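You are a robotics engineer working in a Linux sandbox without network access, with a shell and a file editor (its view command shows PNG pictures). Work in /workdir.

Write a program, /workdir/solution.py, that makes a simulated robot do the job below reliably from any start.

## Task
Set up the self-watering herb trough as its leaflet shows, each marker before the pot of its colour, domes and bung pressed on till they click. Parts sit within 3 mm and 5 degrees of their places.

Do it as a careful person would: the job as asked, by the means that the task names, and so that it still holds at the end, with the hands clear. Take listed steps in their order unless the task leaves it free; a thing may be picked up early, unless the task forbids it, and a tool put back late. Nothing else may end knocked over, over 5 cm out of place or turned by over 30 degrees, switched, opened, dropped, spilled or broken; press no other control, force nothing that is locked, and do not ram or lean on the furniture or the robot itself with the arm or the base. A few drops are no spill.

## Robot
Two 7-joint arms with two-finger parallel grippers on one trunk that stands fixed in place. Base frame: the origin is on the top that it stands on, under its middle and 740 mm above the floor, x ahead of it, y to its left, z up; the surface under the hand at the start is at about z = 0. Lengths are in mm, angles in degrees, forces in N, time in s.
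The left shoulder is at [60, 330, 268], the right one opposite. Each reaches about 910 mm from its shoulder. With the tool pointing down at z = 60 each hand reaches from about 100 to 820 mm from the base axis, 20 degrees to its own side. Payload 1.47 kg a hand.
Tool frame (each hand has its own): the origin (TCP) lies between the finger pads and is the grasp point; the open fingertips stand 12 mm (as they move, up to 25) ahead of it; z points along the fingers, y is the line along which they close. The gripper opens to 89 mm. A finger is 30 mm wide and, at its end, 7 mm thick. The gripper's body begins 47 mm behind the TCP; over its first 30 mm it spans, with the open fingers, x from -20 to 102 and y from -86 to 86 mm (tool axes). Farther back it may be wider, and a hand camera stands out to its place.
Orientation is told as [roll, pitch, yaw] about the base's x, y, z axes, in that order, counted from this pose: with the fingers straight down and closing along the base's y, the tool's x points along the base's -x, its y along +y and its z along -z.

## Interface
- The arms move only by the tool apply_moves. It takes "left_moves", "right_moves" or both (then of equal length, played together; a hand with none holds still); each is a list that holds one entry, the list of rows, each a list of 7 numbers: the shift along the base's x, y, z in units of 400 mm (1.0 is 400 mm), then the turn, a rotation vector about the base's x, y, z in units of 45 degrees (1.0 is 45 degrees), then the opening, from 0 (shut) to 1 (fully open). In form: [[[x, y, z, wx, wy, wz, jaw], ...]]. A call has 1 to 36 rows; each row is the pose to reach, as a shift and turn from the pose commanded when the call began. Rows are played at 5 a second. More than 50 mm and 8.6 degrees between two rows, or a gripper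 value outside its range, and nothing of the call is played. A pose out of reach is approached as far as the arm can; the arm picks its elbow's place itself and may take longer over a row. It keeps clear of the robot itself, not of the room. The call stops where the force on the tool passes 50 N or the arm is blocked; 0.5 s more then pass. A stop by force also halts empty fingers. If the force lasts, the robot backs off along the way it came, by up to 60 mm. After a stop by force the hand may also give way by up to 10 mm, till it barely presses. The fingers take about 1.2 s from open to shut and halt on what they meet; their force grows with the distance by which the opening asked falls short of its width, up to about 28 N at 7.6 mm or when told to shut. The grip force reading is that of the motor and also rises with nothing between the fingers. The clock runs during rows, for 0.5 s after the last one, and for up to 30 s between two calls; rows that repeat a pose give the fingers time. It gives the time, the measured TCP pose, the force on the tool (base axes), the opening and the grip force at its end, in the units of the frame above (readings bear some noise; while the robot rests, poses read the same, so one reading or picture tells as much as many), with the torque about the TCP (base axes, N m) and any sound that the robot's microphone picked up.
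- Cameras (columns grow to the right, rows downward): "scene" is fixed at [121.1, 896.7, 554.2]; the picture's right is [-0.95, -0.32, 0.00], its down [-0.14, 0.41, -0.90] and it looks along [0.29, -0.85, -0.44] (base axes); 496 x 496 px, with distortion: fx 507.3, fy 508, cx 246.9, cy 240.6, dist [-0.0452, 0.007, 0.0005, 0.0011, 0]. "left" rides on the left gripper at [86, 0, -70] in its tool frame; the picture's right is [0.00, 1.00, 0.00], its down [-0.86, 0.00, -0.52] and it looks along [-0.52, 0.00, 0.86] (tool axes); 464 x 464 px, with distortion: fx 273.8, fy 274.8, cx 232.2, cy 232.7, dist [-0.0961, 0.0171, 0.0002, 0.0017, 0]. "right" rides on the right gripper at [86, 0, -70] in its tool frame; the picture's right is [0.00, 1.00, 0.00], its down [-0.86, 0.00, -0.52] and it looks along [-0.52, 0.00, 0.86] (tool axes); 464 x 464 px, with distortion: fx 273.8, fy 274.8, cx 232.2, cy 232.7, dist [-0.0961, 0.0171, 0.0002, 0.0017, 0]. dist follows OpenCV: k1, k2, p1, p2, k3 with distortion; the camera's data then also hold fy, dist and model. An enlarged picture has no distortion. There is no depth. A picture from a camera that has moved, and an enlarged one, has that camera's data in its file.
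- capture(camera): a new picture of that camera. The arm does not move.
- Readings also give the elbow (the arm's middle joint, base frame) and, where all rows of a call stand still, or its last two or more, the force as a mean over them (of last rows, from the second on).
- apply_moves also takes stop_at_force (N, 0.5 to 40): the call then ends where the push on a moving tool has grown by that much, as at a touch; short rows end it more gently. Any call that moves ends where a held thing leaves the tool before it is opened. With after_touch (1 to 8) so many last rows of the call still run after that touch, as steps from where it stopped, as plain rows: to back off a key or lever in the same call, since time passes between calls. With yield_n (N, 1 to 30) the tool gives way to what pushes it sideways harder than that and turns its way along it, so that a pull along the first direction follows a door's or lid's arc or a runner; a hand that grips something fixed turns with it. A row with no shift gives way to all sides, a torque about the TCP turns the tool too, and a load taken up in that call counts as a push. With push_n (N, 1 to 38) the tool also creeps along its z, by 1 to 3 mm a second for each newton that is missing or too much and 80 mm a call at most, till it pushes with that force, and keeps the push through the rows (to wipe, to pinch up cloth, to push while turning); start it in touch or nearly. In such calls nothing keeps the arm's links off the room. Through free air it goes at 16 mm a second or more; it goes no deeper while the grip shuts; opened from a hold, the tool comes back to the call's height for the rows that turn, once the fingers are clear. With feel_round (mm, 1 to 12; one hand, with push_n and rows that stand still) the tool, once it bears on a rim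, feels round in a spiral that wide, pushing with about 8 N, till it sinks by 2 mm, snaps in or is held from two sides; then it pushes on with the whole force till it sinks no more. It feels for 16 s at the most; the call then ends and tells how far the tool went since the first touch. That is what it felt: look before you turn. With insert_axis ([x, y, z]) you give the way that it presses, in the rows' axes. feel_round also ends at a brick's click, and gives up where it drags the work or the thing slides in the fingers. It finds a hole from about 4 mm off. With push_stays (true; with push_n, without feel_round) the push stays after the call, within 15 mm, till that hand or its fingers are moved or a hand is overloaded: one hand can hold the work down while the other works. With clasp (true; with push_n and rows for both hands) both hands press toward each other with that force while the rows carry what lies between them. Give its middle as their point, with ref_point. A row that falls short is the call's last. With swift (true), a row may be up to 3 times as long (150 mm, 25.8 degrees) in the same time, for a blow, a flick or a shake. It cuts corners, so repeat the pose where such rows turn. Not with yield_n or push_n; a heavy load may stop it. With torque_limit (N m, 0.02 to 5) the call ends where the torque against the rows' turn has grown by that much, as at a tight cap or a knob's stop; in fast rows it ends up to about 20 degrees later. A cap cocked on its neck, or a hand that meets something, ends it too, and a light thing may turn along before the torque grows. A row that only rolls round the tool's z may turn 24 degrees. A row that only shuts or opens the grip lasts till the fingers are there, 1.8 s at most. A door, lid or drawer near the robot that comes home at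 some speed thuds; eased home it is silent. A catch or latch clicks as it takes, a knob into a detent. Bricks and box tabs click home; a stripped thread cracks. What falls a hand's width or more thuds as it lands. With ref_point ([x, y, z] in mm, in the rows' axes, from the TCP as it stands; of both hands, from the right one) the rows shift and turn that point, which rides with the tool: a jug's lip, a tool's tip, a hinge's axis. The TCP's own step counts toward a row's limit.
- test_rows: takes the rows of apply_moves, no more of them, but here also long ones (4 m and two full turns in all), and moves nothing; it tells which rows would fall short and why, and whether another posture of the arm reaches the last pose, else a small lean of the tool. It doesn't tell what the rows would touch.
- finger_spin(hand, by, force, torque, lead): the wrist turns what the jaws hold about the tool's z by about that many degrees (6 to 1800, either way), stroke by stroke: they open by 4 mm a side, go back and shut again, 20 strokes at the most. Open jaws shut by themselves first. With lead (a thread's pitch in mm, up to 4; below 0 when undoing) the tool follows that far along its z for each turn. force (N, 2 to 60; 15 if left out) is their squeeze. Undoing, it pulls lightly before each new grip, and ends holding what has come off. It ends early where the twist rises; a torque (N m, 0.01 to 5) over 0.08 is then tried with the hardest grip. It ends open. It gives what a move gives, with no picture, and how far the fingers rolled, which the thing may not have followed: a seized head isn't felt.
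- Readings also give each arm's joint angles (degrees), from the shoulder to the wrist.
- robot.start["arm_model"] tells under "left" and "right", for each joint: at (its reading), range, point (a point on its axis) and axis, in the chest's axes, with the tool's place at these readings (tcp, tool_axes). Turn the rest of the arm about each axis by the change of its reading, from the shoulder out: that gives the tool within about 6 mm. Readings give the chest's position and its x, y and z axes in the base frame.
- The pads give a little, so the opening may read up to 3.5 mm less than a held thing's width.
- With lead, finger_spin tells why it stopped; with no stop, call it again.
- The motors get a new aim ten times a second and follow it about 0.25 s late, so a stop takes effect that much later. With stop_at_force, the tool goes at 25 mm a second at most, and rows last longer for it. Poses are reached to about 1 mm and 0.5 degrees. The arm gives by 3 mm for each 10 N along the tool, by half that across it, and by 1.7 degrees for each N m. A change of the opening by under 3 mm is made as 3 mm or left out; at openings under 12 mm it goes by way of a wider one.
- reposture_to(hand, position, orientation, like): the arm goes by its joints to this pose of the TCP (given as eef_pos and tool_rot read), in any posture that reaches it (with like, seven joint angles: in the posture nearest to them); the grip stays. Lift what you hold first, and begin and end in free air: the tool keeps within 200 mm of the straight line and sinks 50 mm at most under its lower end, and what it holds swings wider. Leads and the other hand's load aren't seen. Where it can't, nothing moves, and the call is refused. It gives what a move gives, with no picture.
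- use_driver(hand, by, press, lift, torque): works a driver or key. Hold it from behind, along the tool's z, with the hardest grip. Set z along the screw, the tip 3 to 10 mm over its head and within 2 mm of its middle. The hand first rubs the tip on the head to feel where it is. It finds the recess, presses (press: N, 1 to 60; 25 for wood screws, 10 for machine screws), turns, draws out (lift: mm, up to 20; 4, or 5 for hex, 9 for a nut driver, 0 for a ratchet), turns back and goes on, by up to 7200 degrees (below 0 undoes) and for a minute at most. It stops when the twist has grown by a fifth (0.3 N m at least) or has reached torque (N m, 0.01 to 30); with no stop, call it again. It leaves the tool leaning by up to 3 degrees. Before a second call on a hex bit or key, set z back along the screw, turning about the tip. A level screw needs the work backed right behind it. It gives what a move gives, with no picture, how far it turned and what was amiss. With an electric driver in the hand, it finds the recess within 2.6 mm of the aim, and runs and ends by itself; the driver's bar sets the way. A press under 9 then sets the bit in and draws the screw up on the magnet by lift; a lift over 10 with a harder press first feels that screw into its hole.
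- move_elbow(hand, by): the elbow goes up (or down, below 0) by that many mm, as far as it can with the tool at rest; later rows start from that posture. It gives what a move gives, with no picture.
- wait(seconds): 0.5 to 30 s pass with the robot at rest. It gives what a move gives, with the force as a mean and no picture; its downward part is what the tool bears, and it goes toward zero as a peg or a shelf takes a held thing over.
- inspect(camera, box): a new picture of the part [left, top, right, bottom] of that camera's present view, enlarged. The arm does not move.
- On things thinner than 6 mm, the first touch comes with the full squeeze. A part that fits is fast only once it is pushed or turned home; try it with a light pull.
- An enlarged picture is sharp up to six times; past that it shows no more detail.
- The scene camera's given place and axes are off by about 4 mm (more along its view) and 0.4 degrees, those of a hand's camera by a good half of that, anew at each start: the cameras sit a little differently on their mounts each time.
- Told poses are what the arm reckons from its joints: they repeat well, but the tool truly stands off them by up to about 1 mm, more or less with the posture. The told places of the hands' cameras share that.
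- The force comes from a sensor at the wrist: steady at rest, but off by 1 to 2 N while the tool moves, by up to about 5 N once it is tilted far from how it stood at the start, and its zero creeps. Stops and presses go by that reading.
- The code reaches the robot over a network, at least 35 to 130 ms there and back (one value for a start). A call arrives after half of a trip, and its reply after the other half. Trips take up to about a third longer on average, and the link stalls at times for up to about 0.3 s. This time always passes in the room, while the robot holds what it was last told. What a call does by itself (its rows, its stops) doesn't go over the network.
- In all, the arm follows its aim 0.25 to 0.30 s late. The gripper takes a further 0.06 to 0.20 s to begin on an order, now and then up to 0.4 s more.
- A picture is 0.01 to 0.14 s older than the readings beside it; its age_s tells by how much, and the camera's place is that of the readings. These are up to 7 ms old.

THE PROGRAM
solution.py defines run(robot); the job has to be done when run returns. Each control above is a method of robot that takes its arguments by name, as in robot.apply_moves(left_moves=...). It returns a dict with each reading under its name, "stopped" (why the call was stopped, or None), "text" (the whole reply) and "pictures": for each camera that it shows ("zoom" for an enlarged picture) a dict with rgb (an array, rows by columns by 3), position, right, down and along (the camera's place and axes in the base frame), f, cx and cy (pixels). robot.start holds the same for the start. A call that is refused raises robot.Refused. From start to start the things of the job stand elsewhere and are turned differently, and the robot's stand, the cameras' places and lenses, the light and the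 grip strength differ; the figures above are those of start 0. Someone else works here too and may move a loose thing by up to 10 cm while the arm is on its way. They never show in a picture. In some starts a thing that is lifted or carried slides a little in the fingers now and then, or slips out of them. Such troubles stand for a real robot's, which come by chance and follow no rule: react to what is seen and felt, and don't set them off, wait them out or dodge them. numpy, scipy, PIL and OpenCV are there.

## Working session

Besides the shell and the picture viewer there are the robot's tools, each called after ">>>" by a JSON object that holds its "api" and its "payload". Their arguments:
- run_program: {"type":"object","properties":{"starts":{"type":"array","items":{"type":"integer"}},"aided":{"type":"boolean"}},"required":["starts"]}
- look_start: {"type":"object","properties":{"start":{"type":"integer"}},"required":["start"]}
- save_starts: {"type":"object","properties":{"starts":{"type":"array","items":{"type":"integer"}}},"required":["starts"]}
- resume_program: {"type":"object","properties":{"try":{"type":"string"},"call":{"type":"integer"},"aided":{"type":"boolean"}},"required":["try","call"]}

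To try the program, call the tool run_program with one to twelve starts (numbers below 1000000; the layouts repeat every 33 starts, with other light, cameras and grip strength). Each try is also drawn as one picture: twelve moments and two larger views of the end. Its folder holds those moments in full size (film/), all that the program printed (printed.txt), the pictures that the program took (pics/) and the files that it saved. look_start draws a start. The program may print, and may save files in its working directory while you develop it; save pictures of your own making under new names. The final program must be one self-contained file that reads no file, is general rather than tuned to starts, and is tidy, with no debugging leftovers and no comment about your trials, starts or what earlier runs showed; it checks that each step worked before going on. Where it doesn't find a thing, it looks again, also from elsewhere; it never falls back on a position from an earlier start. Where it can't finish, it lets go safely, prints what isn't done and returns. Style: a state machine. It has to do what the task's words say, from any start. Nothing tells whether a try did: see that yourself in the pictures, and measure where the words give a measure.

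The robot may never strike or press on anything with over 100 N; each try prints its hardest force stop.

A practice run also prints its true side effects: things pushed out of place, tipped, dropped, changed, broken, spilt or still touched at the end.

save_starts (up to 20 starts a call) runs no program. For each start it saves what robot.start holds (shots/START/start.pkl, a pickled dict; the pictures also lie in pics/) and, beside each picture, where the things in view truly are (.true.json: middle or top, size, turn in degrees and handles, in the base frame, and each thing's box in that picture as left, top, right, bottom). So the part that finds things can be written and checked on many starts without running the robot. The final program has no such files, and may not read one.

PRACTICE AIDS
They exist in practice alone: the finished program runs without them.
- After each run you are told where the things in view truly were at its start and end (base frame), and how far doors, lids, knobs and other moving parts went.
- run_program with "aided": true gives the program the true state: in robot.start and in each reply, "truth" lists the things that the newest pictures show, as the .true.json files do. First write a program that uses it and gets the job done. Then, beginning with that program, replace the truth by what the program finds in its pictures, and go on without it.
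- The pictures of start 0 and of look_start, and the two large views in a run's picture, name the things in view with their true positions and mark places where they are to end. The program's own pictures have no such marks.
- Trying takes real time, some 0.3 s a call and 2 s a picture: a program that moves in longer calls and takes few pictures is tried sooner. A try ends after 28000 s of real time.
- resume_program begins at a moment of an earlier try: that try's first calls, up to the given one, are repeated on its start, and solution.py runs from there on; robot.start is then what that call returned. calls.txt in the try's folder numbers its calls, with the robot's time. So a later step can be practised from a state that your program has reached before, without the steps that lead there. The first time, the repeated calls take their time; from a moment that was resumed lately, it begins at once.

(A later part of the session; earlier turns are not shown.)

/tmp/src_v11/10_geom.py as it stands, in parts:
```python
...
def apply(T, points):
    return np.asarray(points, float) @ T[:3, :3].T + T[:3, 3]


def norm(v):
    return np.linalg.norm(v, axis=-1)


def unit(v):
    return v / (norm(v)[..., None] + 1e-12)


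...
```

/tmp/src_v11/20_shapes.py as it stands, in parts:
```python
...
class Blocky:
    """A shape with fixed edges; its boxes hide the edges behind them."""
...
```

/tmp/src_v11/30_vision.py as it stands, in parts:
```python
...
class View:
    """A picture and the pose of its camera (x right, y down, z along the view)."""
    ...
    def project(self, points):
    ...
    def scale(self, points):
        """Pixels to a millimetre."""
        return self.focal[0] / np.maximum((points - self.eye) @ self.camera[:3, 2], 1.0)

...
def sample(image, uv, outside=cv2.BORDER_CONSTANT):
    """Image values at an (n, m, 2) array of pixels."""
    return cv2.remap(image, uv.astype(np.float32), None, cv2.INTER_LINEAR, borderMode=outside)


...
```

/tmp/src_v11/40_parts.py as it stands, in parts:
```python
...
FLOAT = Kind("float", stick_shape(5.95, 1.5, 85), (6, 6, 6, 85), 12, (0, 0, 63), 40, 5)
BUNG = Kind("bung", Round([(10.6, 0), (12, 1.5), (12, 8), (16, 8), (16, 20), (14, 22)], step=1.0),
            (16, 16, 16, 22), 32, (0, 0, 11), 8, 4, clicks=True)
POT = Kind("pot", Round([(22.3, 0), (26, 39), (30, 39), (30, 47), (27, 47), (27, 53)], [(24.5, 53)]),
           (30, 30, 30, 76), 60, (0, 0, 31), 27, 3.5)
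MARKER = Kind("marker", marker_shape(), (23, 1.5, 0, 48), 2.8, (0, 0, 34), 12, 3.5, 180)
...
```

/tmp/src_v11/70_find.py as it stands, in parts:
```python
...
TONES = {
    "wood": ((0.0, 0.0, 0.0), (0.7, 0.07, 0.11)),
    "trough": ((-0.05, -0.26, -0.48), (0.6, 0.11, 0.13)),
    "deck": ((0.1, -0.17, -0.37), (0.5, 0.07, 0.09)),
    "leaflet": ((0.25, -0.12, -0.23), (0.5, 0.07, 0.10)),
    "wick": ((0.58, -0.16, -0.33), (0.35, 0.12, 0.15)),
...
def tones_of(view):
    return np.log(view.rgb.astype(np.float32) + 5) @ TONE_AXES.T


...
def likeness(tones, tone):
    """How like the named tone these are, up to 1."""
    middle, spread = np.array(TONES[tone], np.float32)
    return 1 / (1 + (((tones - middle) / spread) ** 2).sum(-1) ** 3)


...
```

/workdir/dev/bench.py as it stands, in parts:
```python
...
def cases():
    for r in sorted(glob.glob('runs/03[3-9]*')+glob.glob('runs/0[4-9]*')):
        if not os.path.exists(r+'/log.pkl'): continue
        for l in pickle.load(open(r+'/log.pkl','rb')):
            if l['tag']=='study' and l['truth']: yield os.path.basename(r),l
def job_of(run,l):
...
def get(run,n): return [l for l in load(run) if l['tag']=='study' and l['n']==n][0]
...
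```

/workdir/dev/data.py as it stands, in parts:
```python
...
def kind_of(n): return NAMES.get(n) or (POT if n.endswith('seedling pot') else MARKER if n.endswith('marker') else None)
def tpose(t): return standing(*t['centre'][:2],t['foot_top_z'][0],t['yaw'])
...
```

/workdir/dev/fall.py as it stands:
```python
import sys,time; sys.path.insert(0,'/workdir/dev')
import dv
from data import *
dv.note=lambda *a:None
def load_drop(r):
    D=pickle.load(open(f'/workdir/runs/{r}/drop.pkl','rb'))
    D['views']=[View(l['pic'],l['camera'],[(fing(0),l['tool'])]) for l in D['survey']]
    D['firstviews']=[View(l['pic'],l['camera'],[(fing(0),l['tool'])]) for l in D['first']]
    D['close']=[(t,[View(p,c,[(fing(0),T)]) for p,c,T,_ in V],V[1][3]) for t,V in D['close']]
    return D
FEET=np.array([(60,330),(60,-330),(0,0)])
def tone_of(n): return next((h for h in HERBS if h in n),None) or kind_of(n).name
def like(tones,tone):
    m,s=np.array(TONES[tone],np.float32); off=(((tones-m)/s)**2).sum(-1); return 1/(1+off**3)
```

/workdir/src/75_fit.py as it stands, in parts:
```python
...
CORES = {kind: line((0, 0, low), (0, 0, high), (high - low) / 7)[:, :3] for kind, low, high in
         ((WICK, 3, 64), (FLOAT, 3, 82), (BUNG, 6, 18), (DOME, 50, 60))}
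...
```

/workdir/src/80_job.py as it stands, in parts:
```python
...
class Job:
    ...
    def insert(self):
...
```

```bash
cd /workdir; sed -n 1,400p src/80_job.py
```

```text
# ---------------------------------------------------------------- the job

# Radius, bearing (outward) and height round the arm's own shoulder.
PARK, TUCK = (400, 45, 400), (380, 115, 400)
LOOKOUTS = ([PARK, (460, 10, 400), (460, -35, 400), (290, -45, 400), (290, 25, 400)],
            [(300, 75, 360), (520, 35, 380), (400, -10, 360), (400, -55, 360), (260, -10, 340)])
SEARCH_ORDER = (TROUGH, DECK, LEAFLET, POT, DOME, FLOAT, BUNG, MARKER, WICK)
PATCH_RADII = {WICK: 14, FLOAT: 14, BUNG: 16, MARKER: 16, POT: 28, DOME: 28}
TRIES, AIMS, SURVEYS, REVIEWS = 14, 4, 30, 4


def around(kind, T, margin):
    a, b, _, height = kind.size
    return apply(T, box_points((-a - margin, -b - margin, 0), (a + margin, b + margin, height), 400))


def alike(a, b):
    return (a.kind, a.herb) == (b.kind, b.herb)


class Job:
    """A state machine: each state is a method that returns the next one."""

    def __init__(self, robot):
        self.link = Link(robot)
        self.arms = [Arm(self.link, "left"), Arm(self.link, "right")]
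        self.steps, self.loose, self.fixtures = leaflet_steps(), [], []
        self.ghosts, self.searched = [], []  # where parts were wrongly expected, and sought in vain
        self.views = self.first_views = None
        self.trough = self.step = self.plan = self.part = self.arm = None
        self.held = self.gripped = None      # the part's pose in the tool's frame: seen, and as taken
        self.giving = self.offered = None    # during a hand-over: the giver's plan, and the part
        self.surveys = self.reviews = self.aims = self.clicks = 0

    # what is known

    @property
    def deck(self):
        return self.steps[0].part

    def seated(self):
        return [step.part for step in self.steps if step.part]

    def todo(self):
        return [step for step in self.steps if not step.part]

    def missing(self, step):
        return sum(alike(p, step) for p in self.loose) < sum(alike(s, step) for s in self.todo())

    def mislay(self, part):
        self.loose.remove(part)
        self.ghosts.append(part)
        self.fixtures = [(T, size) for T, size in self.fixtures if gap(T, part.pose) > 6]

    def beneath(self, step):
        """The step whose part this one's part goes over."""
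        lower = {DOME: POT, POT: WICK}.get(step.kind)
        return next((s for s in self.steps if s.kind is lower and gap(s.seat, step.seat) < 1), None)

    def base(self):
        return (self.deck or self.trough).pose

    def target(self):
        return self.base() @ self.plan.seat

    def place_deck(self, T):
        """The trough and all that is in it go with the deck."""
        self.trough.pose = T @ inv(self.steps[0].seat)
        for step in self.steps:
            if step.part:
                step.part.pose = T if step.kind is DECK else T @ step.seat

    def level_trough(self):
        self.place_deck(standing(*self.trough.pose[:2, 3], LEDGE, yaw_of(self.trough.pose)))

    def feet(self):
        return np.array([arm.shoulder[:2] for arm in self.arms] + [(0, 0)])

    def other(self, arm):
        return self.arms[arm is self.arms[0]]

    def prisms(self, arm, but):
        prisms = [post((0, 0), 2000, -1), post(arm.shoulder[:2], 62, 330), post(arm.far_shoulder[:2], 85, 700),
                  post((0, 0), 47, 70), post((0, 0), 30, 700), BEYOND_TABLE, *self.fixtures]
        parts = [p for p in (self.trough, *self.loose, *self.seated()[1:]) if p not in (None, but)]
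        return prisms + [prism for p in parts for prism in prisms_of(p)]

    def room(self, arm, but=None):
        prisms = self.prisms(arm, but)
        if self.giving:
            prisms += hand_prisms(self.giving.arm)
        if self.deck and but and but.fallen:
            prisms += deck_prisms(self.deck.pose)
        return Room(prisms)

    def rooms(self, but=None):
        return {arm: self.room(arm, but) for arm in self.arms}

    def holding(self):
        return self.arm.holds(self.plan.width)

    def onward(self):
        """The state that takes the held part where its plan has it go."""
        return self.offer if self.plan.hands_over else self.lay_aside if self.plan.rescue else self.carry

    # planning

    def plans(self, step):
        """The ways to do the step, best first; a part that has fallen comes before its like."""
        parts, arms = [p for p in self.loose if alike(p, step)], self.arms
        if self.giving:
            parts, arms = [self.offered], [self.other(self.giving.arm)]
        plans = []
        for part, arm in itertools.product(parts, arms):
            here, there = self.room(arm, part), Room(self.prisms(arm, part))
            direct = [] if part.lying else plans_for(arm, here, there, part, self.base(), step.seat)
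            plans += direct
            if part.fallen and not self.giving and all(plan.cost > 100 for plan in direct):
                plans += plans_to_rescue(arm, here, part)
        return sorted((plan for plan in plans if plan.cost < 100),
                      key=lambda plan: plan.cost + 3 * step.failed.count(plan.way) - 10 * plan.part.fallen)

    def put_off(self, step):
        """Lets the like steps go first, as their parts may be in the way; tells whether there are any."""
        peers = [other for other in self.todo() if other.kind is step.kind and other.tries < step.tries]
        if self.giving or not peers:
            return False
        self.steps.remove(step)
        self.steps.insert(self.steps.index(peers[-1]) + 1, step)
        return True

    def feasible(self, plan):
        stops = [plan.short_by(0)]
        if plan.hands_over:
            stops.append(handing_poses(plan)[1])
        elif not plan.rescue:
            stops.append(self.base() @ plan.seat @ plan.grasp)
        self.make_way(plan.arm, *stops)
        if plan.arm.leaning:
            self.park(plan.arm)
        height = min(stops[-1][2, 3] + plan.part.kind.travel + 60, 260)
        return plan.arm.reaches(stops[:1] if self.giving else stops, height)

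    # getting about

    def travel(self, arm, T):
        laden = arm is self.arm and self.held is not None
        load = apply(self.held, part_points(self.part.kind)) if laden else np.zeros((0, 3))
        return arm.play(best_route(arm, self.room(arm), T, load))

    def park(self, arm, places=(PARK, TUCK)):
        if arm.leaning or all(norm((arm.tool - arm.lookout(*p))[:3, 3]) > 20 for p in places):
            self.travel(arm, arm.lookout(*places[0]))
            if arm is not self.arm or self.held is None:
                arm.reposture(arm.lookout(*places[0]))

    def make_way(self, arm, *poses):
        """Parks the other arm, farther back if one of the poses lies near its shoulder."""
        near = any(norm(T[:2, 3] - arm.far_shoulder[:2]) < 300 for T in poses)
        if not self.giving:
            self.park(self.other(arm), (TUCK,) if near else (PARK, TUCK))

    def bring(self, arm, T):
        """Moves the hand to the pose; tells whether it got there."""
        self.make_way(arm, T)
        stopped = self.travel(arm, T)
        if stopped == FELL_SHORT and (self.held is None or self.holding()):
            stopped = self.travel(arm, T)
        return not stopped

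    def lower(self, T, travel, proud, entry=None):
        """Sinks the held part till it bears, feeling for the way in; tells whether it is home."""
        arm = self.arm

        def height():
            return (arm.tool @ self.held - T)[2, 3]

        way = [S @ inv(self.held) for S in (*(entry or [raised(T, travel + 6)]), raised(T, -5))]
        arm.play(between(arm.asked, way[0], 5) + through(way, 2.5), stop_at_force=11)
        note("in", (arm.tool @ self.held - T)[:3, 3])
        if self.holding() and height() > proud:
            arm.play([arm.asked], push_n=10, feel_round=3, insert_axis=[0, 0, -1])
            if 2 < height() < travel - 3:
                arm.move(raised(arm.asked, -height() - 4), 2.5, stop_at_force=11)
            note("in", (arm.tool @ self.held - T)[:3, 3])
        if self.holding() and -4 < height() < proud and gap(arm.tool @ self.held, T) < 5:
            return True
        arm.move(raised(arm.asked, travel + 10 - height()), 8)
        return False

    def let_go(self):
        self.held = None
        self.arm.grip(max(self.plan.width + 8, 13))
        self.arm.move(raised(self.arm.asked, 65), 20)

    def end_giving(self):
        """The giver draws back from the hand-over, with the part or without it."""
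        plan, self.giving = self.giving, None
        T, ready = handing_poses(plan)
        plan.arm.play(through([plan.arm.asked, T @ pose(-55 * UP), ready], 20))

    # seeing

    def screens(self, arm, part=None):
        """What may hide the part from that arm's camera."""
        screens = []
        if part:
            others = [p for p in [self.trough, *self.loose, *self.seated()] if p is not part]
            screens = [(p.kind.shape, p.pose) for p in others if gap(p.pose, part.pose) < 220]
        if part in self.loose and part.kind in IN_BLOCKS and not part.fallen:
            screens.append((HOLDER, part.pose))
        if self.giving:
            screens.append(self.giving.arm.fingers())
        if arm is self.arm and self.held is not None and part is not self.part:
            screens.append((self.part.kind.shape, arm.tool @ self.held))
        return screens

    def fit(self, view, part, reach, pivot=(0, 0, 0)):
        return fit_standing(view.behind(self.screens(self.arm, part)), part, reach, pivot)

    def gone(self, view, part):
        """Whether the view shows the part's place without the part."""
        view = view.behind(self.screens(self.arm, part))
        if len(view.trace(part.kind.shape, part.pose)[0]) < 30:
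            return False
        score = search([view], part.kind.shape, [part.pose], 2, 1)[1]
        note("there", part.kind, score)
        return score < 0.3

    def sight(self, part):
        """Looks at a part, more widely if it isn't where it was."""
        for reach in (6, 20):
            T = self.fit(self.arm.look(around(part.kind, part.pose, reach + 2)), part, reach)
            if T is not None:
                part.pose = T
                return True
        return False

    def sight_trough(self):
        """Measures the trough from above, with the hand turned as for the deck."""
        arm, facing = self.arm, yaw_of(self.target() @ self.plan.grasp)
        arm.jaw = 0
        self.level_trough()
        self.bring(arm, viewpoint(apply(self.trough.pose, (0, 0, RIM)), facing, 290))
        found = self.sight(self.trough)
        self.level_trough()
        return found

    def sight_seat(self, view, seat, reach):
        """Measures the deck round the seat; at the domes, which hide it, along with all that is on it."""
        self.level_trough()
        pivot = (*seat[:2, 3], PLATE)
        if self.step.kind is DOME or any(part.kind is DOME for part in self.seated()):
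            back = inv(self.deck.pose)
            shape = Group([(p.kind.shape, back @ p.pose) for p in (self.trough, *self.seated())])
            whole = Part(replace(DECK, shape=shape), self.deck.pose)
            T = fit_standing(view.behind(self.screens(self.arm)), whole, reach, pivot)
        else:
            T = self.fit(view, self.deck, reach, pivot)
        if T is not None:
            self.place_deck(T)
        return T is not None

    def sight_held(self, view):
        """Measures how the part sits in the fingers, where it may have slid."""
        kind, tool = self.part.kind, self.arm.tool
        if self.plan.edge_on:
            return self.holding()
        views, shape = [view.behind(self.screens(self.arm, self.part))], kind.shape
        prior, axes = tool @ self.gripped, tool[:3, :3]
        pads = apply(inv(self.gripped), (0, 0, fingertip(self.plan.width) - 8))
        twist, across = 1.0 if kind.period else 0, np.cross(axes[:, 1], UP)
        T, _ = search(views, shape, [prior], 2.25, 0.75, [across])
        T, share = refine(views, shape, T, (1.0, 0.4, 0.5, 0.5, 1.2, twist), prior=prior, axes=axes,
                          pivot=pads)
        score = match(views, shape, T)
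        starts = [moved(prior, -6 * UP, axes[:, 1] * t, pads) for t in range(-12, 13, 3)]
        slid, _ = search(views, shape, starts, (5, 10), 1.25, [across, UP])
        slid, slid_share = refine(views, shape, slid, (2.5, 0.4, 4, 0.5, 4, twist), axes=axes, pivot=pads)
        slid_score = match(views, shape, slid)
        note("slid", kind, views, slid, prior, slid_score, slid_share)
        if slid_score > score + 0.07:
            T, share, score = slid, slid_share, slid_score
        note("held", kind, views, T, prior, score, share)
        if share < 0.4 or score < 0.3:
            return False
        self.held = inv(tool) @ T
        if T is slid:
            self.gripped = self.held
        return True

    def look_at_held(self):
        return self.arm.look(around(self.part.kind, self.arm.tool @ self.held, 12))

    def look_at_seat(self, seat, *more):
        if self.deck is None:
            return self.arm.look()
        spot = self.deck.pose @ standing(*seat[:2, 3], PLATE)
        return self.arm.look(np.vstack([apply(spot, box_points((-42, -42, 0), (42, 42, 0), 90)), *more]))

    def examine(self, part, seat, lean=LEAN_WHEN_SET):
        """Measures a part in its seat. True if it sits well, False if not, None if it isn't there."""
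        kind = part.kind
        view = self.look_at_seat(seat, around(kind, self.base() @ seat, 8))
        if kind is not DECK:
            self.sight_seat(view, seat, 2)
        home = part.pose = self.base() @ seat
        T = self.fit(view, part, 6)
        if T is None:
            return None
        if kind is DECK:
            T = fit_deck([view], T)
        if kind is MARKER:
            views = [view.behind(self.screens(self.arm, part))]
            leaning = fit_lean(views, home)
            if near_seat(kind, T, home) or match(views, kind.shape, leaning) > match(views, kind.shape, T):
                T = leaning
        note("off", apply(inv(home), apply(T, kind.hold)) - kind.hold, tilt_of(inv(home) @ T), kind, T)
        part.pose = T
        return sits_well(kind, T, home, lean)

    def seek(self, part, seat):
        """Looks all round a seat that seems empty; tells of the part as examine does."""
        found = self.study(part)
        if found is None:
            return None
        part.pose, part.fallen = found.pose, True
        return sits_well(part.kind, part.pose, self.base() @ seat)

    def visit(self, step):
        """Examines the part of a finished step from where it shows best, then from elsewhere."""
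        part, options = step.part, []
        top = apply(part.pose, (0, 0, part.kind.size[3]))
        points = apply(part.pose, part_points(part.kind))
        for arm, facing in itertools.product(self.arms, range(0, 360, 20)):
            T = viewpoint(top, facing, 210)
            hidden = hidden_by(self.screens(arm, part), points, (T @ MOUNT)[:3, 3])
            cost = (arm.strain(T) + 4 * hidden.mean() + (arm is not self.arm)
                    + abs(arm.polar(T)[2] - arm.polar(arm.tool)[2]) / 300
                    + 2 * (part.kind is MARKER) * abs(T[:3, 0] @ part.pose[:3, 0]))
            options.append((cost, facing, arm, T))
        options.sort(key=lambda option: option[0])
        others = [option for option in options if abs(wrap(option[1] - options[0][1])) > 50]
        for _, _, self.arm, T in (options[0], others[0]):
            self.bring(self.arm, T)
            sits = self.examine(part, step.seat, LEAN_AT_END)
            if sits:
                break
        return sits

    def take_stock(self):
        """Finds the trough, the leaflet and the loose parts that stand; tells whether all were there."""
        chart, found, complete = Chart(self.views, self.feet()), [], True
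        kept = [p for p in self.loose if p.fallen or overlap(p, self.trough)] if self.trough else []
        todo = [step for step in self.todo() if step is not self.step or self.held is None]
        wanted = Counter([(TROUGH, ""), (LEAFLET, "")] + [(step.kind, step.herb) for step in todo])
        wanted -= Counter((p.kind, p.herb) for p in kept)
        if any(p.kind is DECK for p in kept):
            found.append(self.trough)
            del wanted[TROUGH, ""]
        for kind, herb in sorted(wanted, key=lambda w: SEARCH_ORDER.index(w[0])):
            ghosts = [p.pose for p in self.ghosts if p.kind is kind]
            parts = chart.find(kind, herb, wanted[kind, herb], found + kept * (kind is not TROUGH), ghosts)
            found += parts
            complete &= len(parts) == wanted[kind, herb]
        self.loose = kept + [p for p in found if p.kind not in (TROUGH, LEAFLET)]
        known = [T for T, _ in self.fixtures]
        for p in found:
            if all(gap(p.pose, T) > 6 for T in known):
                self.fixtures += fixed_prisms(p, found)
            if p.kind is TROUGH:
                front = yaw_of(self.trough.pose) if self.trough else -90
                p.pose = standing(*p.pose[:3, 3], front + wrap(yaw_of(p.pose) - front, 180))
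                self.trough = p
                self.level_trough()
        note("stock", found, complete)
        return complete

    def leads_to(self, step):
        """Where a missing part may lie: where it was last expected, then at patches of its colour."""
        kind, leads = step.kind, [p for p in self.ghosts[::-1] if alike(p, step)]
        if kind is WICK:
            leads += [Part(kind, self.base() @ standing(x + 39, 0)) for x in STATIONS]
        if kind in PATCH_RADII:
            now, earlier = (Chart(views, self.feet()) for views in (self.views, self.first_views))
            tone = "glass" if kind is DOME else step.herb or kind.name
            leads += [Part(kind, standing(*xy), step.herb) for xy in now.patches(tone, PATCH_RADII[kind], earlier)]
        tall = Room([post((0, 0), 47, 70), *(prism for prism in self.fixtures if prism[1][3] > 60)])
        for lead in leads:
            known = [p for p in self.loose + self.seated() + self.searched if p.tone == lead.tone]
            if (all(norm((lead.middle - p.middle)[:2]) > 30 for p in known)
                    and 0 < lead.middle[0] < 760 and not tall.crowding(lead.middle[None], 2, 1)):
                yield lead

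    def study(self, lead):
        """Looks for a part near the lead, from all round; returns it as it lies there, or None."""
        kind, high = lead.kind, overlap(lead, self.trough)
        point = np.array([*lead.middle[:2], 15 + high * (75 if kind is DOME else 40)])
        reach, height = (190, 300) if kind is DECK else (85, 190)
        cost, arm, poses = plan_study(self.rooms(), point, height)
```

```bash
cd /workdir; sed -n 400,770p src/80_job.py
```

```text
        cost, arm, poses = plan_study(self.rooms(), point, height)
        if cost > 50:
            return None
        self.arm, views = arm, []
        arm.grip(0)
        for T in poses:
            if not self.bring(arm, T) and norm((arm.tool - T)[:3, 3]) > 40:
                return None
            views.append(arm.look(point + box_points((-reach, -reach, 0), (reach, reach, 0), reach)))
        part = self.make_out(views, arm, lead)
        note("study", lead, views, [part] if part else [])
        return part

    def make_out(self, views, arm, lead):
        """The best fit that rests on something and lies in nothing."""
        for part in fits_near(views, self.screens(arm, lead), arm.wood, lead):
            points = apply(part.pose, part.kind.shape.edges[:, :3])
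            if (self.room(arm, part).crowding(points, 10, 0)
                    and not any(clash(part, other) for other in self.loose + self.seated())):
                return part
        return None

    def track_down(self, leads):
        """Follows the leads till one gives the part; tells whether one did."""
        for lead in leads:
            part = self.study(lead)
            if part:
                self.loose.append(part)
                return True
            self.searched.append(lead)
        return False

    # states: finding and choosing

    def begin(self):
        for arm in sorted(self.arms, key=lambda arm: -arm.side * arm.tool[1, 3]):
            if not arm.reposture(arm.lookout(*PARK)):
                self.park(arm)
            arm.grip(JAW)
            if not arm.calibrate():
                self.travel(arm, arm.lookout(300, 60, 300))
                arm.calibrate()
                self.park(arm)
        return self.survey

    def survey(self):
        if self.giving:
            return self.withdraw
        self.surveys += 1
        self.views = []
        for lookouts in LOOKOUTS:
            for arm in sorted(self.arms, key=lambda arm: arm is not self.arm):
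                if arm is not self.arm or self.held is None:
                    arm.grip(0)
                for lookout in lookouts:
                    self.bring(arm, arm.lookout(*lookout))
                    self.views.append(arm.look().behind(self.screens(arm)))
                    note("survey", arm, self.views[-1])
                arm.wood = np.median([wood_in(view) for view in self.views[-len(lookouts):]], 0)
            if self.take_stock():
                break
        self.first_views = self.first_views or self.views
        if self.trough is None or self.surveys > SURVEYS:
            return self.finish
        if self.held is not None:
            return self.check_grip
        return self.hunt if self.missing(self.todo()[0]) else self.choose

    def hunt(self):
        step = self.todo()[0]
        if not self.track_down(itertools.islice(self.leads_to(step), 4)):
            step.tries += 2
        return self.choose

    def choose(self):
        if not self.todo():
            return self.review
        self.step = self.todo()[0]
        self.step.tries += 1
        if self.step.tries > TRIES:
            return self.finish
        plans = self.plans(self.step)[:12]
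        if all(plan.cost > 22 for plan in plans) and self.put_off(self.step):
            return self.choose
        for plan in plans:
            if self.feasible(plan):
                self.plan, self.arm, self.part = plan, plan.arm, plan.part
                return self.locate
        for part in [p for p in self.loose if alike(p, self.step)] if not self.giving else []:
            self.mislay(part)
            self.step.tries += 2 * part.fallen
        return self.survey

    def locate(self):
        arm, part, plan = self.arm, self.part, self.plan
        if part.kind is DECK and not part.fallen and not self.sight_trough():
            return self.survey
        arm.jaw = JAW if part.kind is DECK else plan.spread
        T = plan.short_by(170 if part.kind is DECK else 65)
        if plan.edge_on:
            T = min((moved(T, T[:3, 1] * side) for side in (-60, 60)),
                    key=lambda T: arm.strain(T) + self.room(arm).crowding(apply(T, hand_points(20)), 20, 1))
        if not self.bring(arm, T):
            self.step.failed += (plan.way,)
            return self.choose
        if self.sight(part):
            return self.take
        self.mislay(part)
        return self.survey

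    # states: moving a part

    def take(self):
        arm, part, plan, kind = self.arm, self.part, self.plan, self.part.kind
        arm.jaw = plan.spread
        if tilt_of(part.pose) < (10 if plan.edge_on else 2.5):
            pivot = ROCKER if plan.edge_on else kind.hold
            part.pose = standing(*apply(part.pose, pivot), yaw_of(part.pose)) @ inv(pose(pivot))
        T = plan.short_by(0)
        if (arm.move(plan.short_by(45 if plan.rescue else kind.size[3] - kind.hold[2] + 6))
                or self.gone(arm.look(around(kind, part.pose, 4)), part)):
            return self.back_off
        if arm.move(T, stop_at_force=5 if plan.rescue else 8):
            if norm((arm.tool - T)[:3, 3]) > 5 or not plan.rescue:
                return self.back_off
            if fingertip(plan.width) > fingertip(plan.spread) + 1:
                arm.move(arm.asked @ pose(-UP))
        arm.grip(plan.width - 9)
        if not self.holding():
            return self.back_off
        self.held = inv(arm.tool) @ part.pose
        self.held[1, 3] -= (self.held @ plan.grasp)[1, 3]
        self.gripped, self.aims, self.clicks = self.held, 0, self.link.clicks
        self.loose.remove(part)
        if self.step.home is None or not (part.fallen or overlap(part, self.trough)):
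            self.step.home = standing(*part.pose[:2, 3], IN_HOLDER * (kind in IN_BLOCKS), yaw_of(part.pose))
        if self.giving:
            self.giving.arm.grip(self.giving.width + 24)
            self.end_giving()
        return self.lift

    def lift(self):
        T, way = self.arm.asked, self.part.pose[:3, 2]
        if self.plan.rescue:
            way = way_out(self.room(self.arm, self.part), self.plan)
        if self.arm.move(moved(T, 25 * way), 8, settle=0) or self.arm.move(moved(T, 25 * way + 45 * UP)):
            return self.check_grip
        if self.plan.rescue or self.sight_held(self.look_at_held()):
            return self.onward()
        return self.check_grip

    def lay_aside(self):
        """Lays a fallen part where there is room to take it by its foot."""
        self.set_down()
        self.loose.remove(self.part)
        return self.choose if self.track_down([self.part]) else self.survey

    def offer(self):
        """Stands a part that lay upright in the air, for the other hand to take."""
        T, ready = handing_poses(self.plan)
        if not self.bring(self.arm, ready) or self.arm.move(T, 25) or not self.holding():
            return self.check_grip
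        kind = self.part.kind
        self.offered = Part(kind, righted(kind, self.arm.tool @ self.held), self.part.herb, fallen=True)
        self.giving, self.held = self.plan, None
        self.loose.append(self.offered)
        return self.receive

    def receive(self):
        """Measures the part that is held out, with the cameras of both hands."""
        part, giver = self.offered, self.giving.arm
        self.arm, kind = self.other(giver), part.kind
        self.arm.grip(0)
        views = []
        for turn in (60, -60):
            top = apply(part.pose, 2 * kind.middle)
            self.bring(self.arm, viewpoint(top, facing_of(giver.tool) + turn * self.arm.side, 160))
            views.append(self.arm.look(around(kind, part.pose, 20)).behind([giver.fingers()]))
        views.append(giver.look(around(kind, part.pose, 20)))
        T = fit_freely(views, kind, part.pose)
        note("offered", kind, views, T, part.pose, match(views, kind.shape, T), 0)
        if match(views, kind.shape, T) < 0.38 or not giver.holds(self.giving.width):
            return self.withdraw
        part.pose = T
        return self.choose

    def carry(self):
        kind, target = self.part.kind, self.target()
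        tallest = max([RIM] + [p.pose[2, 3] + p.kind.size[3] for p in self.seated()])
        rise = max(kind.travel + 55, tallest + 10 - target[2, 3])
        arrived = self.bring(self.arm, raised(target @ inv(self.held), rise))
        return self.aim if arrived and self.holding() else self.check_grip

    def aim(self):
        seat, lower = self.plan.seat, self.beneath(self.step)
        view = self.look_at_seat(seat, around(self.part.kind, self.target(), 0)[::2])
        if self.deck is None:
            if self.gone(view, self.trough):
                return self.put_back
        elif not (self.sight_seat(view, seat, 6) or self.sight_seat(self.arm.look(), seat, 20)):
            return self.survey
        if lower and self.gone(view, lower.part):
            return self.put_back
        if not self.sight_held(self.look_at_held()):
            return self.check_grip
        if self.arm.move(raised(self.target() @ inv(self.held), self.part.kind.travel + 8)):
            return self.check_grip
        return self.insert

    def insert(self):
        kind = self.part.kind
        view = self.look_at_seat(self.plan.seat, around(kind, self.arm.tool @ self.held, 4))
        if not self.sight_held(view):
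            return self.check_grip
        if kind in IN_BLOCKS:
            self.sight_seat(view, self.plan.seat, 1)
        T, proud = self.target(), kind.travel - 3.5 if self.plan.edge_on else kind.proud
        if self.lower(T, kind.travel, proud, corner_first(T) if kind is DECK else None):
            return self.release
        return self.put_back if kind is DECK and self.holding() else self.check_grip

    def release(self):
        self.let_go()
        if self.part.kind is DECK:
            self.sight_trough()
        return self.verify

    def verify(self):
        sits = self.examine(self.part, self.plan.seat)
        if sits is None:
            sits = self.seek(self.part, self.plan.seat)
        if sits is None:
            return self.survey
        if not sits:
            self.loose.append(self.part)
            return self.choose
        return self.press if self.part.kind.clicks and self.link.clicks == self.clicks else self.done

    def press(self):
        part = self.part
        self.arm, T = plan_press(self.rooms(part), apply(part.pose, (0, 0, part.kind.size[3])), self.arm)
        arm = self.arm
        self.loose.append(part)
        arm.grip(0)
        self.bring(arm, raised(T, 15))
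        self.loose.remove(part)
        arm.move(raised(T, -5), 3, stop_at_force=4)
        for force in (15, 24, 32, 38, 38):
            if self.link.clicks == self.clicks:
                arm.play([arm.asked] * 6, push_n=force)
        arm.asked = arm.tool
        arm.move(raised(arm.asked, 75), 25)
        self.step.tries += 1
        if self.link.clicks > self.clicks:
            return self.done
        return self.verify if self.step.tries < TRIES else self.finish

    def done(self):
        self.step.part = self.part
        if self.part.kind is DECK:
            self.place_deck(self.part.pose)
        return self.choose

    # states: when something goes amiss

    def check_grip(self):
        self.arm.play([self.arm.asked])
        self.aims += 1
        if not self.holding():
            return self.recover
        if self.aims >= AIMS:
            return self.put_back
        return self.onward()

    def back_off(self):
        """The hand didn't get hold of the part."""
        arm, part = self.arm, self.part
        arm.grip(self.plan.spread)
        arm.move(self.plan.short_by(70), 20)
        if not part.fallen and self.step.tries == 1:
            return self.survey
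        self.step.failed += (self.plan.way,)
        self.mislay(part)
        return self.choose if not self.giving and self.track_down([part]) else self.survey

    def recover(self):
        """The part has left the hand."""
        lead = Part(self.part.kind, self.arm.tool @ self.held, self.part.herb)
        self.held, self.searched = None, []
        self.arm.grip(self.plan.spread)
        self.arm.move(raised(self.arm.asked, 70))
        return self.choose if self.track_down([lead]) else self.survey

    def withdraw(self):
        """Breaks a hand-over off; the giver has the part again."""
        self.park(self.other(self.giving.arm))
        self.loose = [p for p in self.loose if p is not self.offered]
        self.plan, self.arm, self.part = self.giving, self.giving.arm, self.giving.part
        self.held = inv(self.plan.grasp)
        self.end_giving()
        return self.check_grip

    def set_down(self):
        """Puts the held part on the table; one that lay is laid down."""
        self.part.pose = plan_rest(self.arm, self.room(self.arm), self.plan, self.held, self.step.home)
        self.part.fallen = self.plan.rescue
        self.bring(self.arm, raised(self.part.pose @ inv(self.held), 70))
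        for _ in range(3):
            if not self.holding() or self.lower(self.part.pose, 18, 10):
                break
        else:
            self.arm.move(raised(self.arm.asked, -40), 4, stop_at_force=8)
        self.let_go()
        self.loose.append(self.part)

    def put_back(self):
        self.set_down()
        self.step.failed += (self.plan.way,)
        lower = self.beneath(self.step)
        return self.survey if lower and self.reopen(lower) else self.choose

    def reopen(self, step):
        """Takes a finished step up again, and those beneath it, if its part no longer sits well."""
        part, sits = step.part, self.visit(step)
        step.part = None
        if sits is None:
            sits = self.seek(part, step.seat)
        if sits:
            step.part = part
            return False
        if sits is not None:
            self.loose.append(part)
        if self.beneath(step):
            self.reopen(self.beneath(step))
        return True

    # states: the end

    def review(self):
        self.reviews += 1
        shown = [step for step in self.steps if step.kind in (FLOAT, BUNG, MARKER, DOME)]
        amiss = [step for step in sorted(shown, key=lambda s: s.seat[0, 3]) if self.reopen(step)]
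        if not amiss or self.reviews >= REVIEWS:
            return self.finish
        return self.choose

    def finish(self):
        if self.giving:
            self.withdraw()
        if self.held is not None:
            self.set_down()
        for arm in sorted(self.arms, key=lambda arm: arm is not self.arm):
            self.park(arm)
        left = [str(step) for step in self.todo()]
        print("Not done: " + ", ".join(left) if left else "The herb trough is set up.")
        return None


def run(robot):
    job = Job(robot)
    state = job.begin
    while state:
        try:
            state = state()
        except robot.Refused as refusal:
            print(f"The robot refused a call: {refusal}")
            state = None if state == job.finish else job.finish
```

```bash
cd /workdir; cat > /tmp/t10.py <<'E'
import sys; sys.path.insert(0,"/workdir/dev")
from bench import *
l=get('040_start144',81); J,want=job_of('040_start144',l)
V=[View(p,c,[(Blocky([],[(a-.3,b+.3) for a,b in s]),t) for s,t in sc]) for p,c,sc in l['views']]
print(want,l['wood'])
T=tpose(want[0])
for v in V:
    core=apply(T,CORES[MARKER]); uv=v.project(core)[None]
    print(np.median(sample(v.rgb,uv)[0],0), np.median(sample(tones_of(v)-l['wood'],uv)[0],0), np.median(sample(tones_of(v)-l['wood'],v.project(core+(40,40,0))[None])[0],0), np.median(sample(v.rgb,v.project(core+(40,40,0))[None])[0],0))
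cv2.imwrite('/tmp/a.png',np.hstack([v.rgb[...,::-1] for v in V]))
E
python /tmp/t10.py; sed -n 186,275p runs/040_start144/log.txt | grep -v "fit marker" | cut -c1-200
```

```text
[{'name': 'thyme marker', 'centre': [142.0, 104.0, 2.0], 'size': [46.0, 3.0, 48.0], 'yaw': -65.0, 'tilt': 90, 'foot_top_z': [0.0, 3.0]}] [4.83 0.21 0.4 ]
[235. 226. 123.] [ 0.43 -0.17  0.18] [-0.54  0.   -0.01] [88.  69.5 63.5]
[194.5 161.5 121.5] [ 0.26 -0.03 -0.01] [-0.18 -0.   -0.03] [126.  102.   76.5]
[229.  218.  117.5] [ 0.39 -0.16  0.18] [-0.05 -0.01 -0.04] [142.5 117.   88. ]
   there marker 0.93
     l 424.4 n1 {'stop_at_force': 8} err [-0.5  0.2 -0. ] [-0.1  0.3 -0.1] F [ 0.3  0.6 -0.5] op 18.7 0.0
   sight deck #73 at [266.  162.9  38.9] d [-0.2 -0.3 -1.1] [-0.   0.1 -0.1] sc 0.88 sh 0.95 TRUE err [-0.9 -0.1 -1.1] tilt 0.1/0
   sight deck #74 at [266.2 163.2  38.7] d [ 0.2  0.3 -1.3] [-0.1 -0.  -0. ] sc 0.78 sh 0.91 TRUE err [-0.8  0.2 -1.3] tilt 0.1/0
     l 437.2 n11 {'stop_at_force': 11} err [ 0.9 -0.8  6.3] [0.3 0.  0.1] F [0.  0.7 0.2] op 2.9 24.6 stopped in row 12 (left hand): the force on the tool changed by as much as was asked; the commande
   in [ 0.8 -0.5  1.3]
   MARKER mint marker [220.0, 166.0, 72.0] 0 None
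   sight deck #75 at [265.7 163.5  38.9] d [-0.5  0.4 -1.1] [ 0.   0.  -0.1] sc 0.69 sh 0.84 TRUE err [-0.3 -0.5 -1.1] tilt 0.0/0
   sight marker #76 at [219.8 165.7  48.2] d [ 0.7 -0.9  1.2] [-0.4  0.4  0.3] sc 0.91 sh 0.97 TRUE err [-0.  -0.2  0.2] tilt 0.6/0
   off marker [-0.4 -0.5  0.1] tilt 0.6 TRUE err [-0.3  0.4 -1. ] tilt 0.6/0
   test every row is in reach
== thyme marker t=448.4 right cost 1.63 w 2.8 lean 0 polar [246.  36.  50.] [470.  65.  52.] sp 18.8 G [ 0.   0.  59.1] slant 0 q [-110.  -18.   -4.  106.   -1.   91.    1.]
   sight marker #77 at [ 259.5 -186.9    4.8] d [-0.3 -0.5 -0.2] [ 0.3 -0.1  0.2] sc 0.84 sh 0.98 TRUE err [ 1.5  0.  -0.2] tilt 0.3/0
   there marker 0.87
     r 462.8 n1 {'stop_at_force': 8} err [-0.7 -0.3 -0.1] [ 0.2  0.1 -0.1] F [-0.3  0.  -0.1] op 18.7 0.1
   sight deck #78 at [266.8 163.8  38.7] d [ 1.1  0.3 -1.3] [ 0.1 -0.1  0.1] sc 0.94 sh 0.99 TRUE err [ 0.8 -0.2 -1.3] tilt 0.1/0
   sight deck #79 at [266.8 163.6  39. ] d [-0.1 -0.2 -1. ] [ 0.2 -0.2 -0.1] sc 0.69 sh 0.84 TRUE err [ 0.7 -0.4 -1. ] tilt 0.3/0
     r 475.0 n11 {'stop_at_force': 11} err [ 1.2  0.5 15. ] [ 0.2 -0.  -0.2] F [0.6 0.1 0.4] op 3.2 25.3 stopped in row 8 (right hand): the force on the tool changed by as much as was asked; the comma
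   in [ 1.2  0.8 10. ]
     r 492.3 n1 {'push_n': 10, 'feel_round': 3, 'insert_axis': [0, 0, -1]} err [-0.8  2.9 -0.8] [-0.4 -0.2 -0.7] F [ 0.6 -4.6  7.7] op 3.2 25.0 the right tool went since the first touch: [-0.3, 2.7, -
   in [0.7 3.2 9.2]
  >>> insert -> check_grip t=493.7
  >>> check_grip -> carry t=494.9
     r 496.3 n4  err [-0.3  0.6  1. ] [0.5 0.4 0.1] F [-0.4  0.1  0.1] op 0.0 22.4 heard: thud stopped in row 5 (right hand): the held thing left the tool; the commanded pose is now the measured one
  >>> carry -> check_grip t=496.3
  >>> check_grip -> recover t=497.5
   LYING thyme marker [142.0, 104.0, 2.0] 90
   study marker #80 near [255.3  98.1 158.3] ->
  >>> recover -> survey t=534.9
   stock False trough(265,162,-63) leaflet(645,174,-90) dome(360,-91,-0) dome(455,-65,0) dome(165,-148,-0)
   stock False trough(265,162,-63) leaflet(645,174,-90) dome(360,-91,0) dome(456,-65,-0) dome(165,-148,-0)
  >>> survey -> hunt t=650.1
   study marker #81 near [156. 107.  24.] ->
  >>> choose -> survey t=688.6
   stock False trough(265,162,-63) leaflet(645,174,-90) dome(359,-91,-0) dome(456,-65,0) dome(164,-148,-0)
   stock False trough(265,162,-63) leaflet(645,174,-90) dome(359,-91,0) dome(456,-65,0) dome(165,-148,-0)
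  >>> survey -> hunt t=803.5
  >>> choose -> survey t=803.5
   stock False trough(266,163,-63) leaflet(645,175,-90) dome(360,-91,-0) dome(455,-65,-0) dome(165,-148,-0)
   stock False trough(265,163,-63) leaflet(645,174,-90) dome(360,-91,0) dome(456,-65,0) dome(165,-148,-0)
  >>> survey -> hunt t=901.6
  >>> choose -> survey t=901.6
   stock False trough(265,162,-63) leaflet(645,175,-90) dome(360,-91,-0) dome(456,-65,0) dome(165,-148,0)
   stock False trough(265,162,-63) leaflet(645,175,-90) dome(360,-91,0) dome(456,-65,0) dome(165,-148,0)
  >>> survey -> hunt t=999.9
  >>> choose -> survey t=999.9
   stock False trough(265,162,-63) leaflet(645,174,-90) dome(360,-91,-0) dome(455,-65,0) dome(165,-148,-0)
   stock False trough(265,162,-63) leaflet(645,174,-90) dome(360,-91,0) dome(456,-65,0) dome(165,-148,-0)
  >>> survey -> hunt t=1098.1
  >>> choose -> finish t=1098.1
```

```bash
cd /workdir; cat > /tmp/t11.py <<'E'
import sys; sys.path.insert(0,"/workdir/dev")
from bench import *
for run,l in cases():
    k=KN[l['kind']]
    if k not in (MARKER,POT,FLOAT,BUNG): continue
    want=[t for t in l['truth'] if kind_of(t['name']) is k and l['herb'] in t['name'] and t['tilt']>10 and norm((apply(l['lead'],k.middle)-t['centre'])[:2])<80]
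    if not want: continue
    V=[View(p,c,[(Blocky([],[(a-.3,b+.3) for a,b in s]),t) for s,t in sc]) for p,c,sc in l['views']]
    P=l.get('found') or l.get('parts')
    t=want[0]
    out=[]
    for v in V:
        tones=tones_of(v)-l['wood']
        uv=v.project(np.array(t['centre'],float)[None])[0].round().astype(int); r=int(25*v.scale(np.array(t['centre'],float)[None])[0])
        patch=tones[max(uv[1]-r,0):uv[1]+r,max(uv[0]-r,0):uv[0]+r].reshape(-1,3)
        if not len(patch): continue
        tone=l['herb'] or k.name
        mid=np.array(TONES[tone][0]); d=patch[:,1:]@unit(mid[1:]) if k is not BUNG else -patch[:,0]
        sel=patch[d>=np.percentile(d,85)]
        m=np.median(sel,0); out.append(f"{m.round(2)} {likeness(m,tone):.2f}")
    print(run,l['n'],l['herb'],k.name,t['tilt'],*out)
E
python /tmp/t11.py 2>&1 | tail -50
```

```text
033_start32 70 mint pot 79 [-0.24 -1.08 -0.78] 0.34 [-0.25 -1.07 -0.78] 0.36 [-0.11 -1.07 -0.79] 0.28
034_start0 33  float 90 [-0.58  0.84  0.37] 0.99 [-0.49  0.89  0.42] 0.99 [-0.41  0.87  0.39] 1.00
034_start0 34  float 90 [-0.35  0.07  0.73] 0.01 [-0.52  0.86  0.41] 0.99 [-0.53  0.87  0.41] 0.99
034_start0 35  float 90 [-0.45  0.07  0.76] 0.01 [-0.48  0.85  0.41] 1.00 [-0.46  0.87  0.4 ] 1.00
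034_start0 36  float 90 [-0.26  0.06  0.72] 0.01 [-0.46  0.86  0.42] 1.00 [-0.51  0.88  0.41] 0.99
034_start0 37  float 90 [-0.31  0.07  0.74] 0.01 [-0.49  0.86  0.41] 0.99 [-0.48  0.88  0.42] 0.99
034_start0 38  float 90 [-0.34  0.07  0.72] 0.01 [-0.5   0.85  0.41] 0.99 [-0.41  0.87  0.4 ] 1.00
034_start0 39  float 90 [-0.34  0.07  0.74] 0.01 [-0.55  0.86  0.41] 0.99 [-0.52  0.87  0.42] 0.99
034_start0 59 mint pot 89 [-0.11 -1.05 -0.75] 0.48 [-0.04 -1.04 -0.75] 0.41 [-0.24 -1.05 -0.75] 0.52
034_start0 60 mint pot 89 [-0.12 -1.04 -0.75] 0.49 [-0.18 -1.05 -0.75] 0.50 [-0.05 -1.04 -0.75] 0.41
034_start0 61 mint pot 89 [-0.28 -1.06 -0.75] 0.51 [-0.28 -1.05 -0.76] 0.49 [-0.07 -1.05 -0.75] 0.43
034_start0 62 mint pot 89 [-0.17 -1.05 -0.75] 0.49 [-0.14 -1.05 -0.75] 0.47 [-0.08 -1.05 -0.76] 0.42
034_start0 63 mint pot 89 [-0.12 -1.05 -0.75] 0.47 [-0.05 -1.04 -0.75] 0.43 [-0.07 -1.05 -0.76] 0.40
034_start0 64 mint pot 89 [-0.23 -1.06 -0.75] 0.50 [-0.13 -1.05 -0.76] 0.46 [ 0.04 -1.04 -0.75] 0.33
034_start0 65 mint pot 89 [-0.27 -1.06 -0.75] 0.50 [-0.22 -1.05 -0.76] 0.49 [-0.06 -1.05 -0.76] 0.40
034_start0 86 thyme marker 86 [ 0.3  -0.12  0.36] 0.33 [ 0.3  -0.12  0.38] 0.38 [-0.31 -0.06  0.51] 0.92
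034_start3 89 basil marker 90 [0.02 0.4  0.43] 0.98 [0.03 0.39 0.42] 0.97 [0.08 0.39 0.43] 0.94
034_start3 98 mint marker 32 [-0.51 -0.94 -0.72] 0.77 [-0.46 -0.84 -0.65] 0.99 [-0.3  -0.8  -0.66] 1.00
035_start0 62 basil pot 79 [-0.1   0.44  0.41] 1.00 [-0.19  0.47  0.44] 1.00 [-0.14  0.46  0.45] 1.00
035_start0 63 basil pot 79 [-0.23  0.46  0.43] 1.00 [-0.32  0.49  0.46] 1.00 [-0.28  0.48  0.45] 1.00
035_start0 64 basil pot 79 [-0.14  0.45  0.42] 1.00 [-0.34  0.49  0.46] 1.00 [-0.12  0.48  0.44] 1.00
035_start10 74 mint marker 75 [ 0.12 -1.   -0.75] 0.31 [ 0.07 -1.01 -0.75] 0.35 [ 0.05 -1.02 -0.75] 0.36
035_start10 75 mint marker 75 [ 0.07 -1.01 -0.75] 0.37 [ 0.06 -1.01 -0.75] 0.36 [ 0.03 -1.01 -0.75] 0.40
035_start10 76 mint marker 75 [ 0.04 -1.01 -0.75] 0.40 [-0.02 -1.02 -0.75] 0.44 [ 0.03 -1.01 -0.75] 0.41
035_start10 77 mint marker 75 [ 0.11 -1.   -0.75] 0.32 [ 0.03 -1.01 -0.75] 0.38 [ 0.13 -1.01 -0.75] 0.30
035_start10 84 thyme marker 90 [ 0.13 -0.01  0.72] 1.00 [ 0.18 -0.02  0.68] 1.00 [ 0.14 -0.01  0.75] 1.00
035_start10 86 thyme marker 90 [ 0.19 -0.02  0.69] 1.00 [ 0.08 -0.01  0.78] 1.00 [ 0.15 -0.01  0.81] 1.00
035_start10 88 thyme marker 90 [ 0.23 -0.02  0.72] 0.99 [ 0.12 -0.01  0.8 ] 1.00 [ 0.08 -0.01  0.81] 1.00
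035_start10 90 thyme marker 90 [ 0.2  -0.03  0.66] 0.99 [ 0.18 -0.02  0.77] 1.00 [ 0.14 -0.01  0.81] 1.00
035_start3 39  float 90 [-0.31  0.82  0.28] 1.00 [-0.25  0.8   0.27] 1.00 [-0.36  0.81  0.28] 1.00
035_start8 37  float 90 [-0.29  0.83  0.33] 1.00 [-0.07  0.77  0.29] 0.99 [-0.06  0.77  0.28] 0.99
035_start8 50  bung 90 [-1.19 -0.16 -0.34] 0.33 [-0.95 -0.18 -0.37] 0.99 [-1.14 -0.15 -0.33] 0.52
035_start8 103 mint marker 180 [-0.48 -0.84 -0.63] 0.99 [-0.56 -0.76 -0.62] 0.99 [-0.48 -0.77 -0.62] 1.00
040_start144 81 thyme marker 90 [ 0.4  -0.16  0.25] 0.10 [ 0.18 -0.13  0.19] 0.14 [ 0.33 -0.13  0.36] 0.30
```

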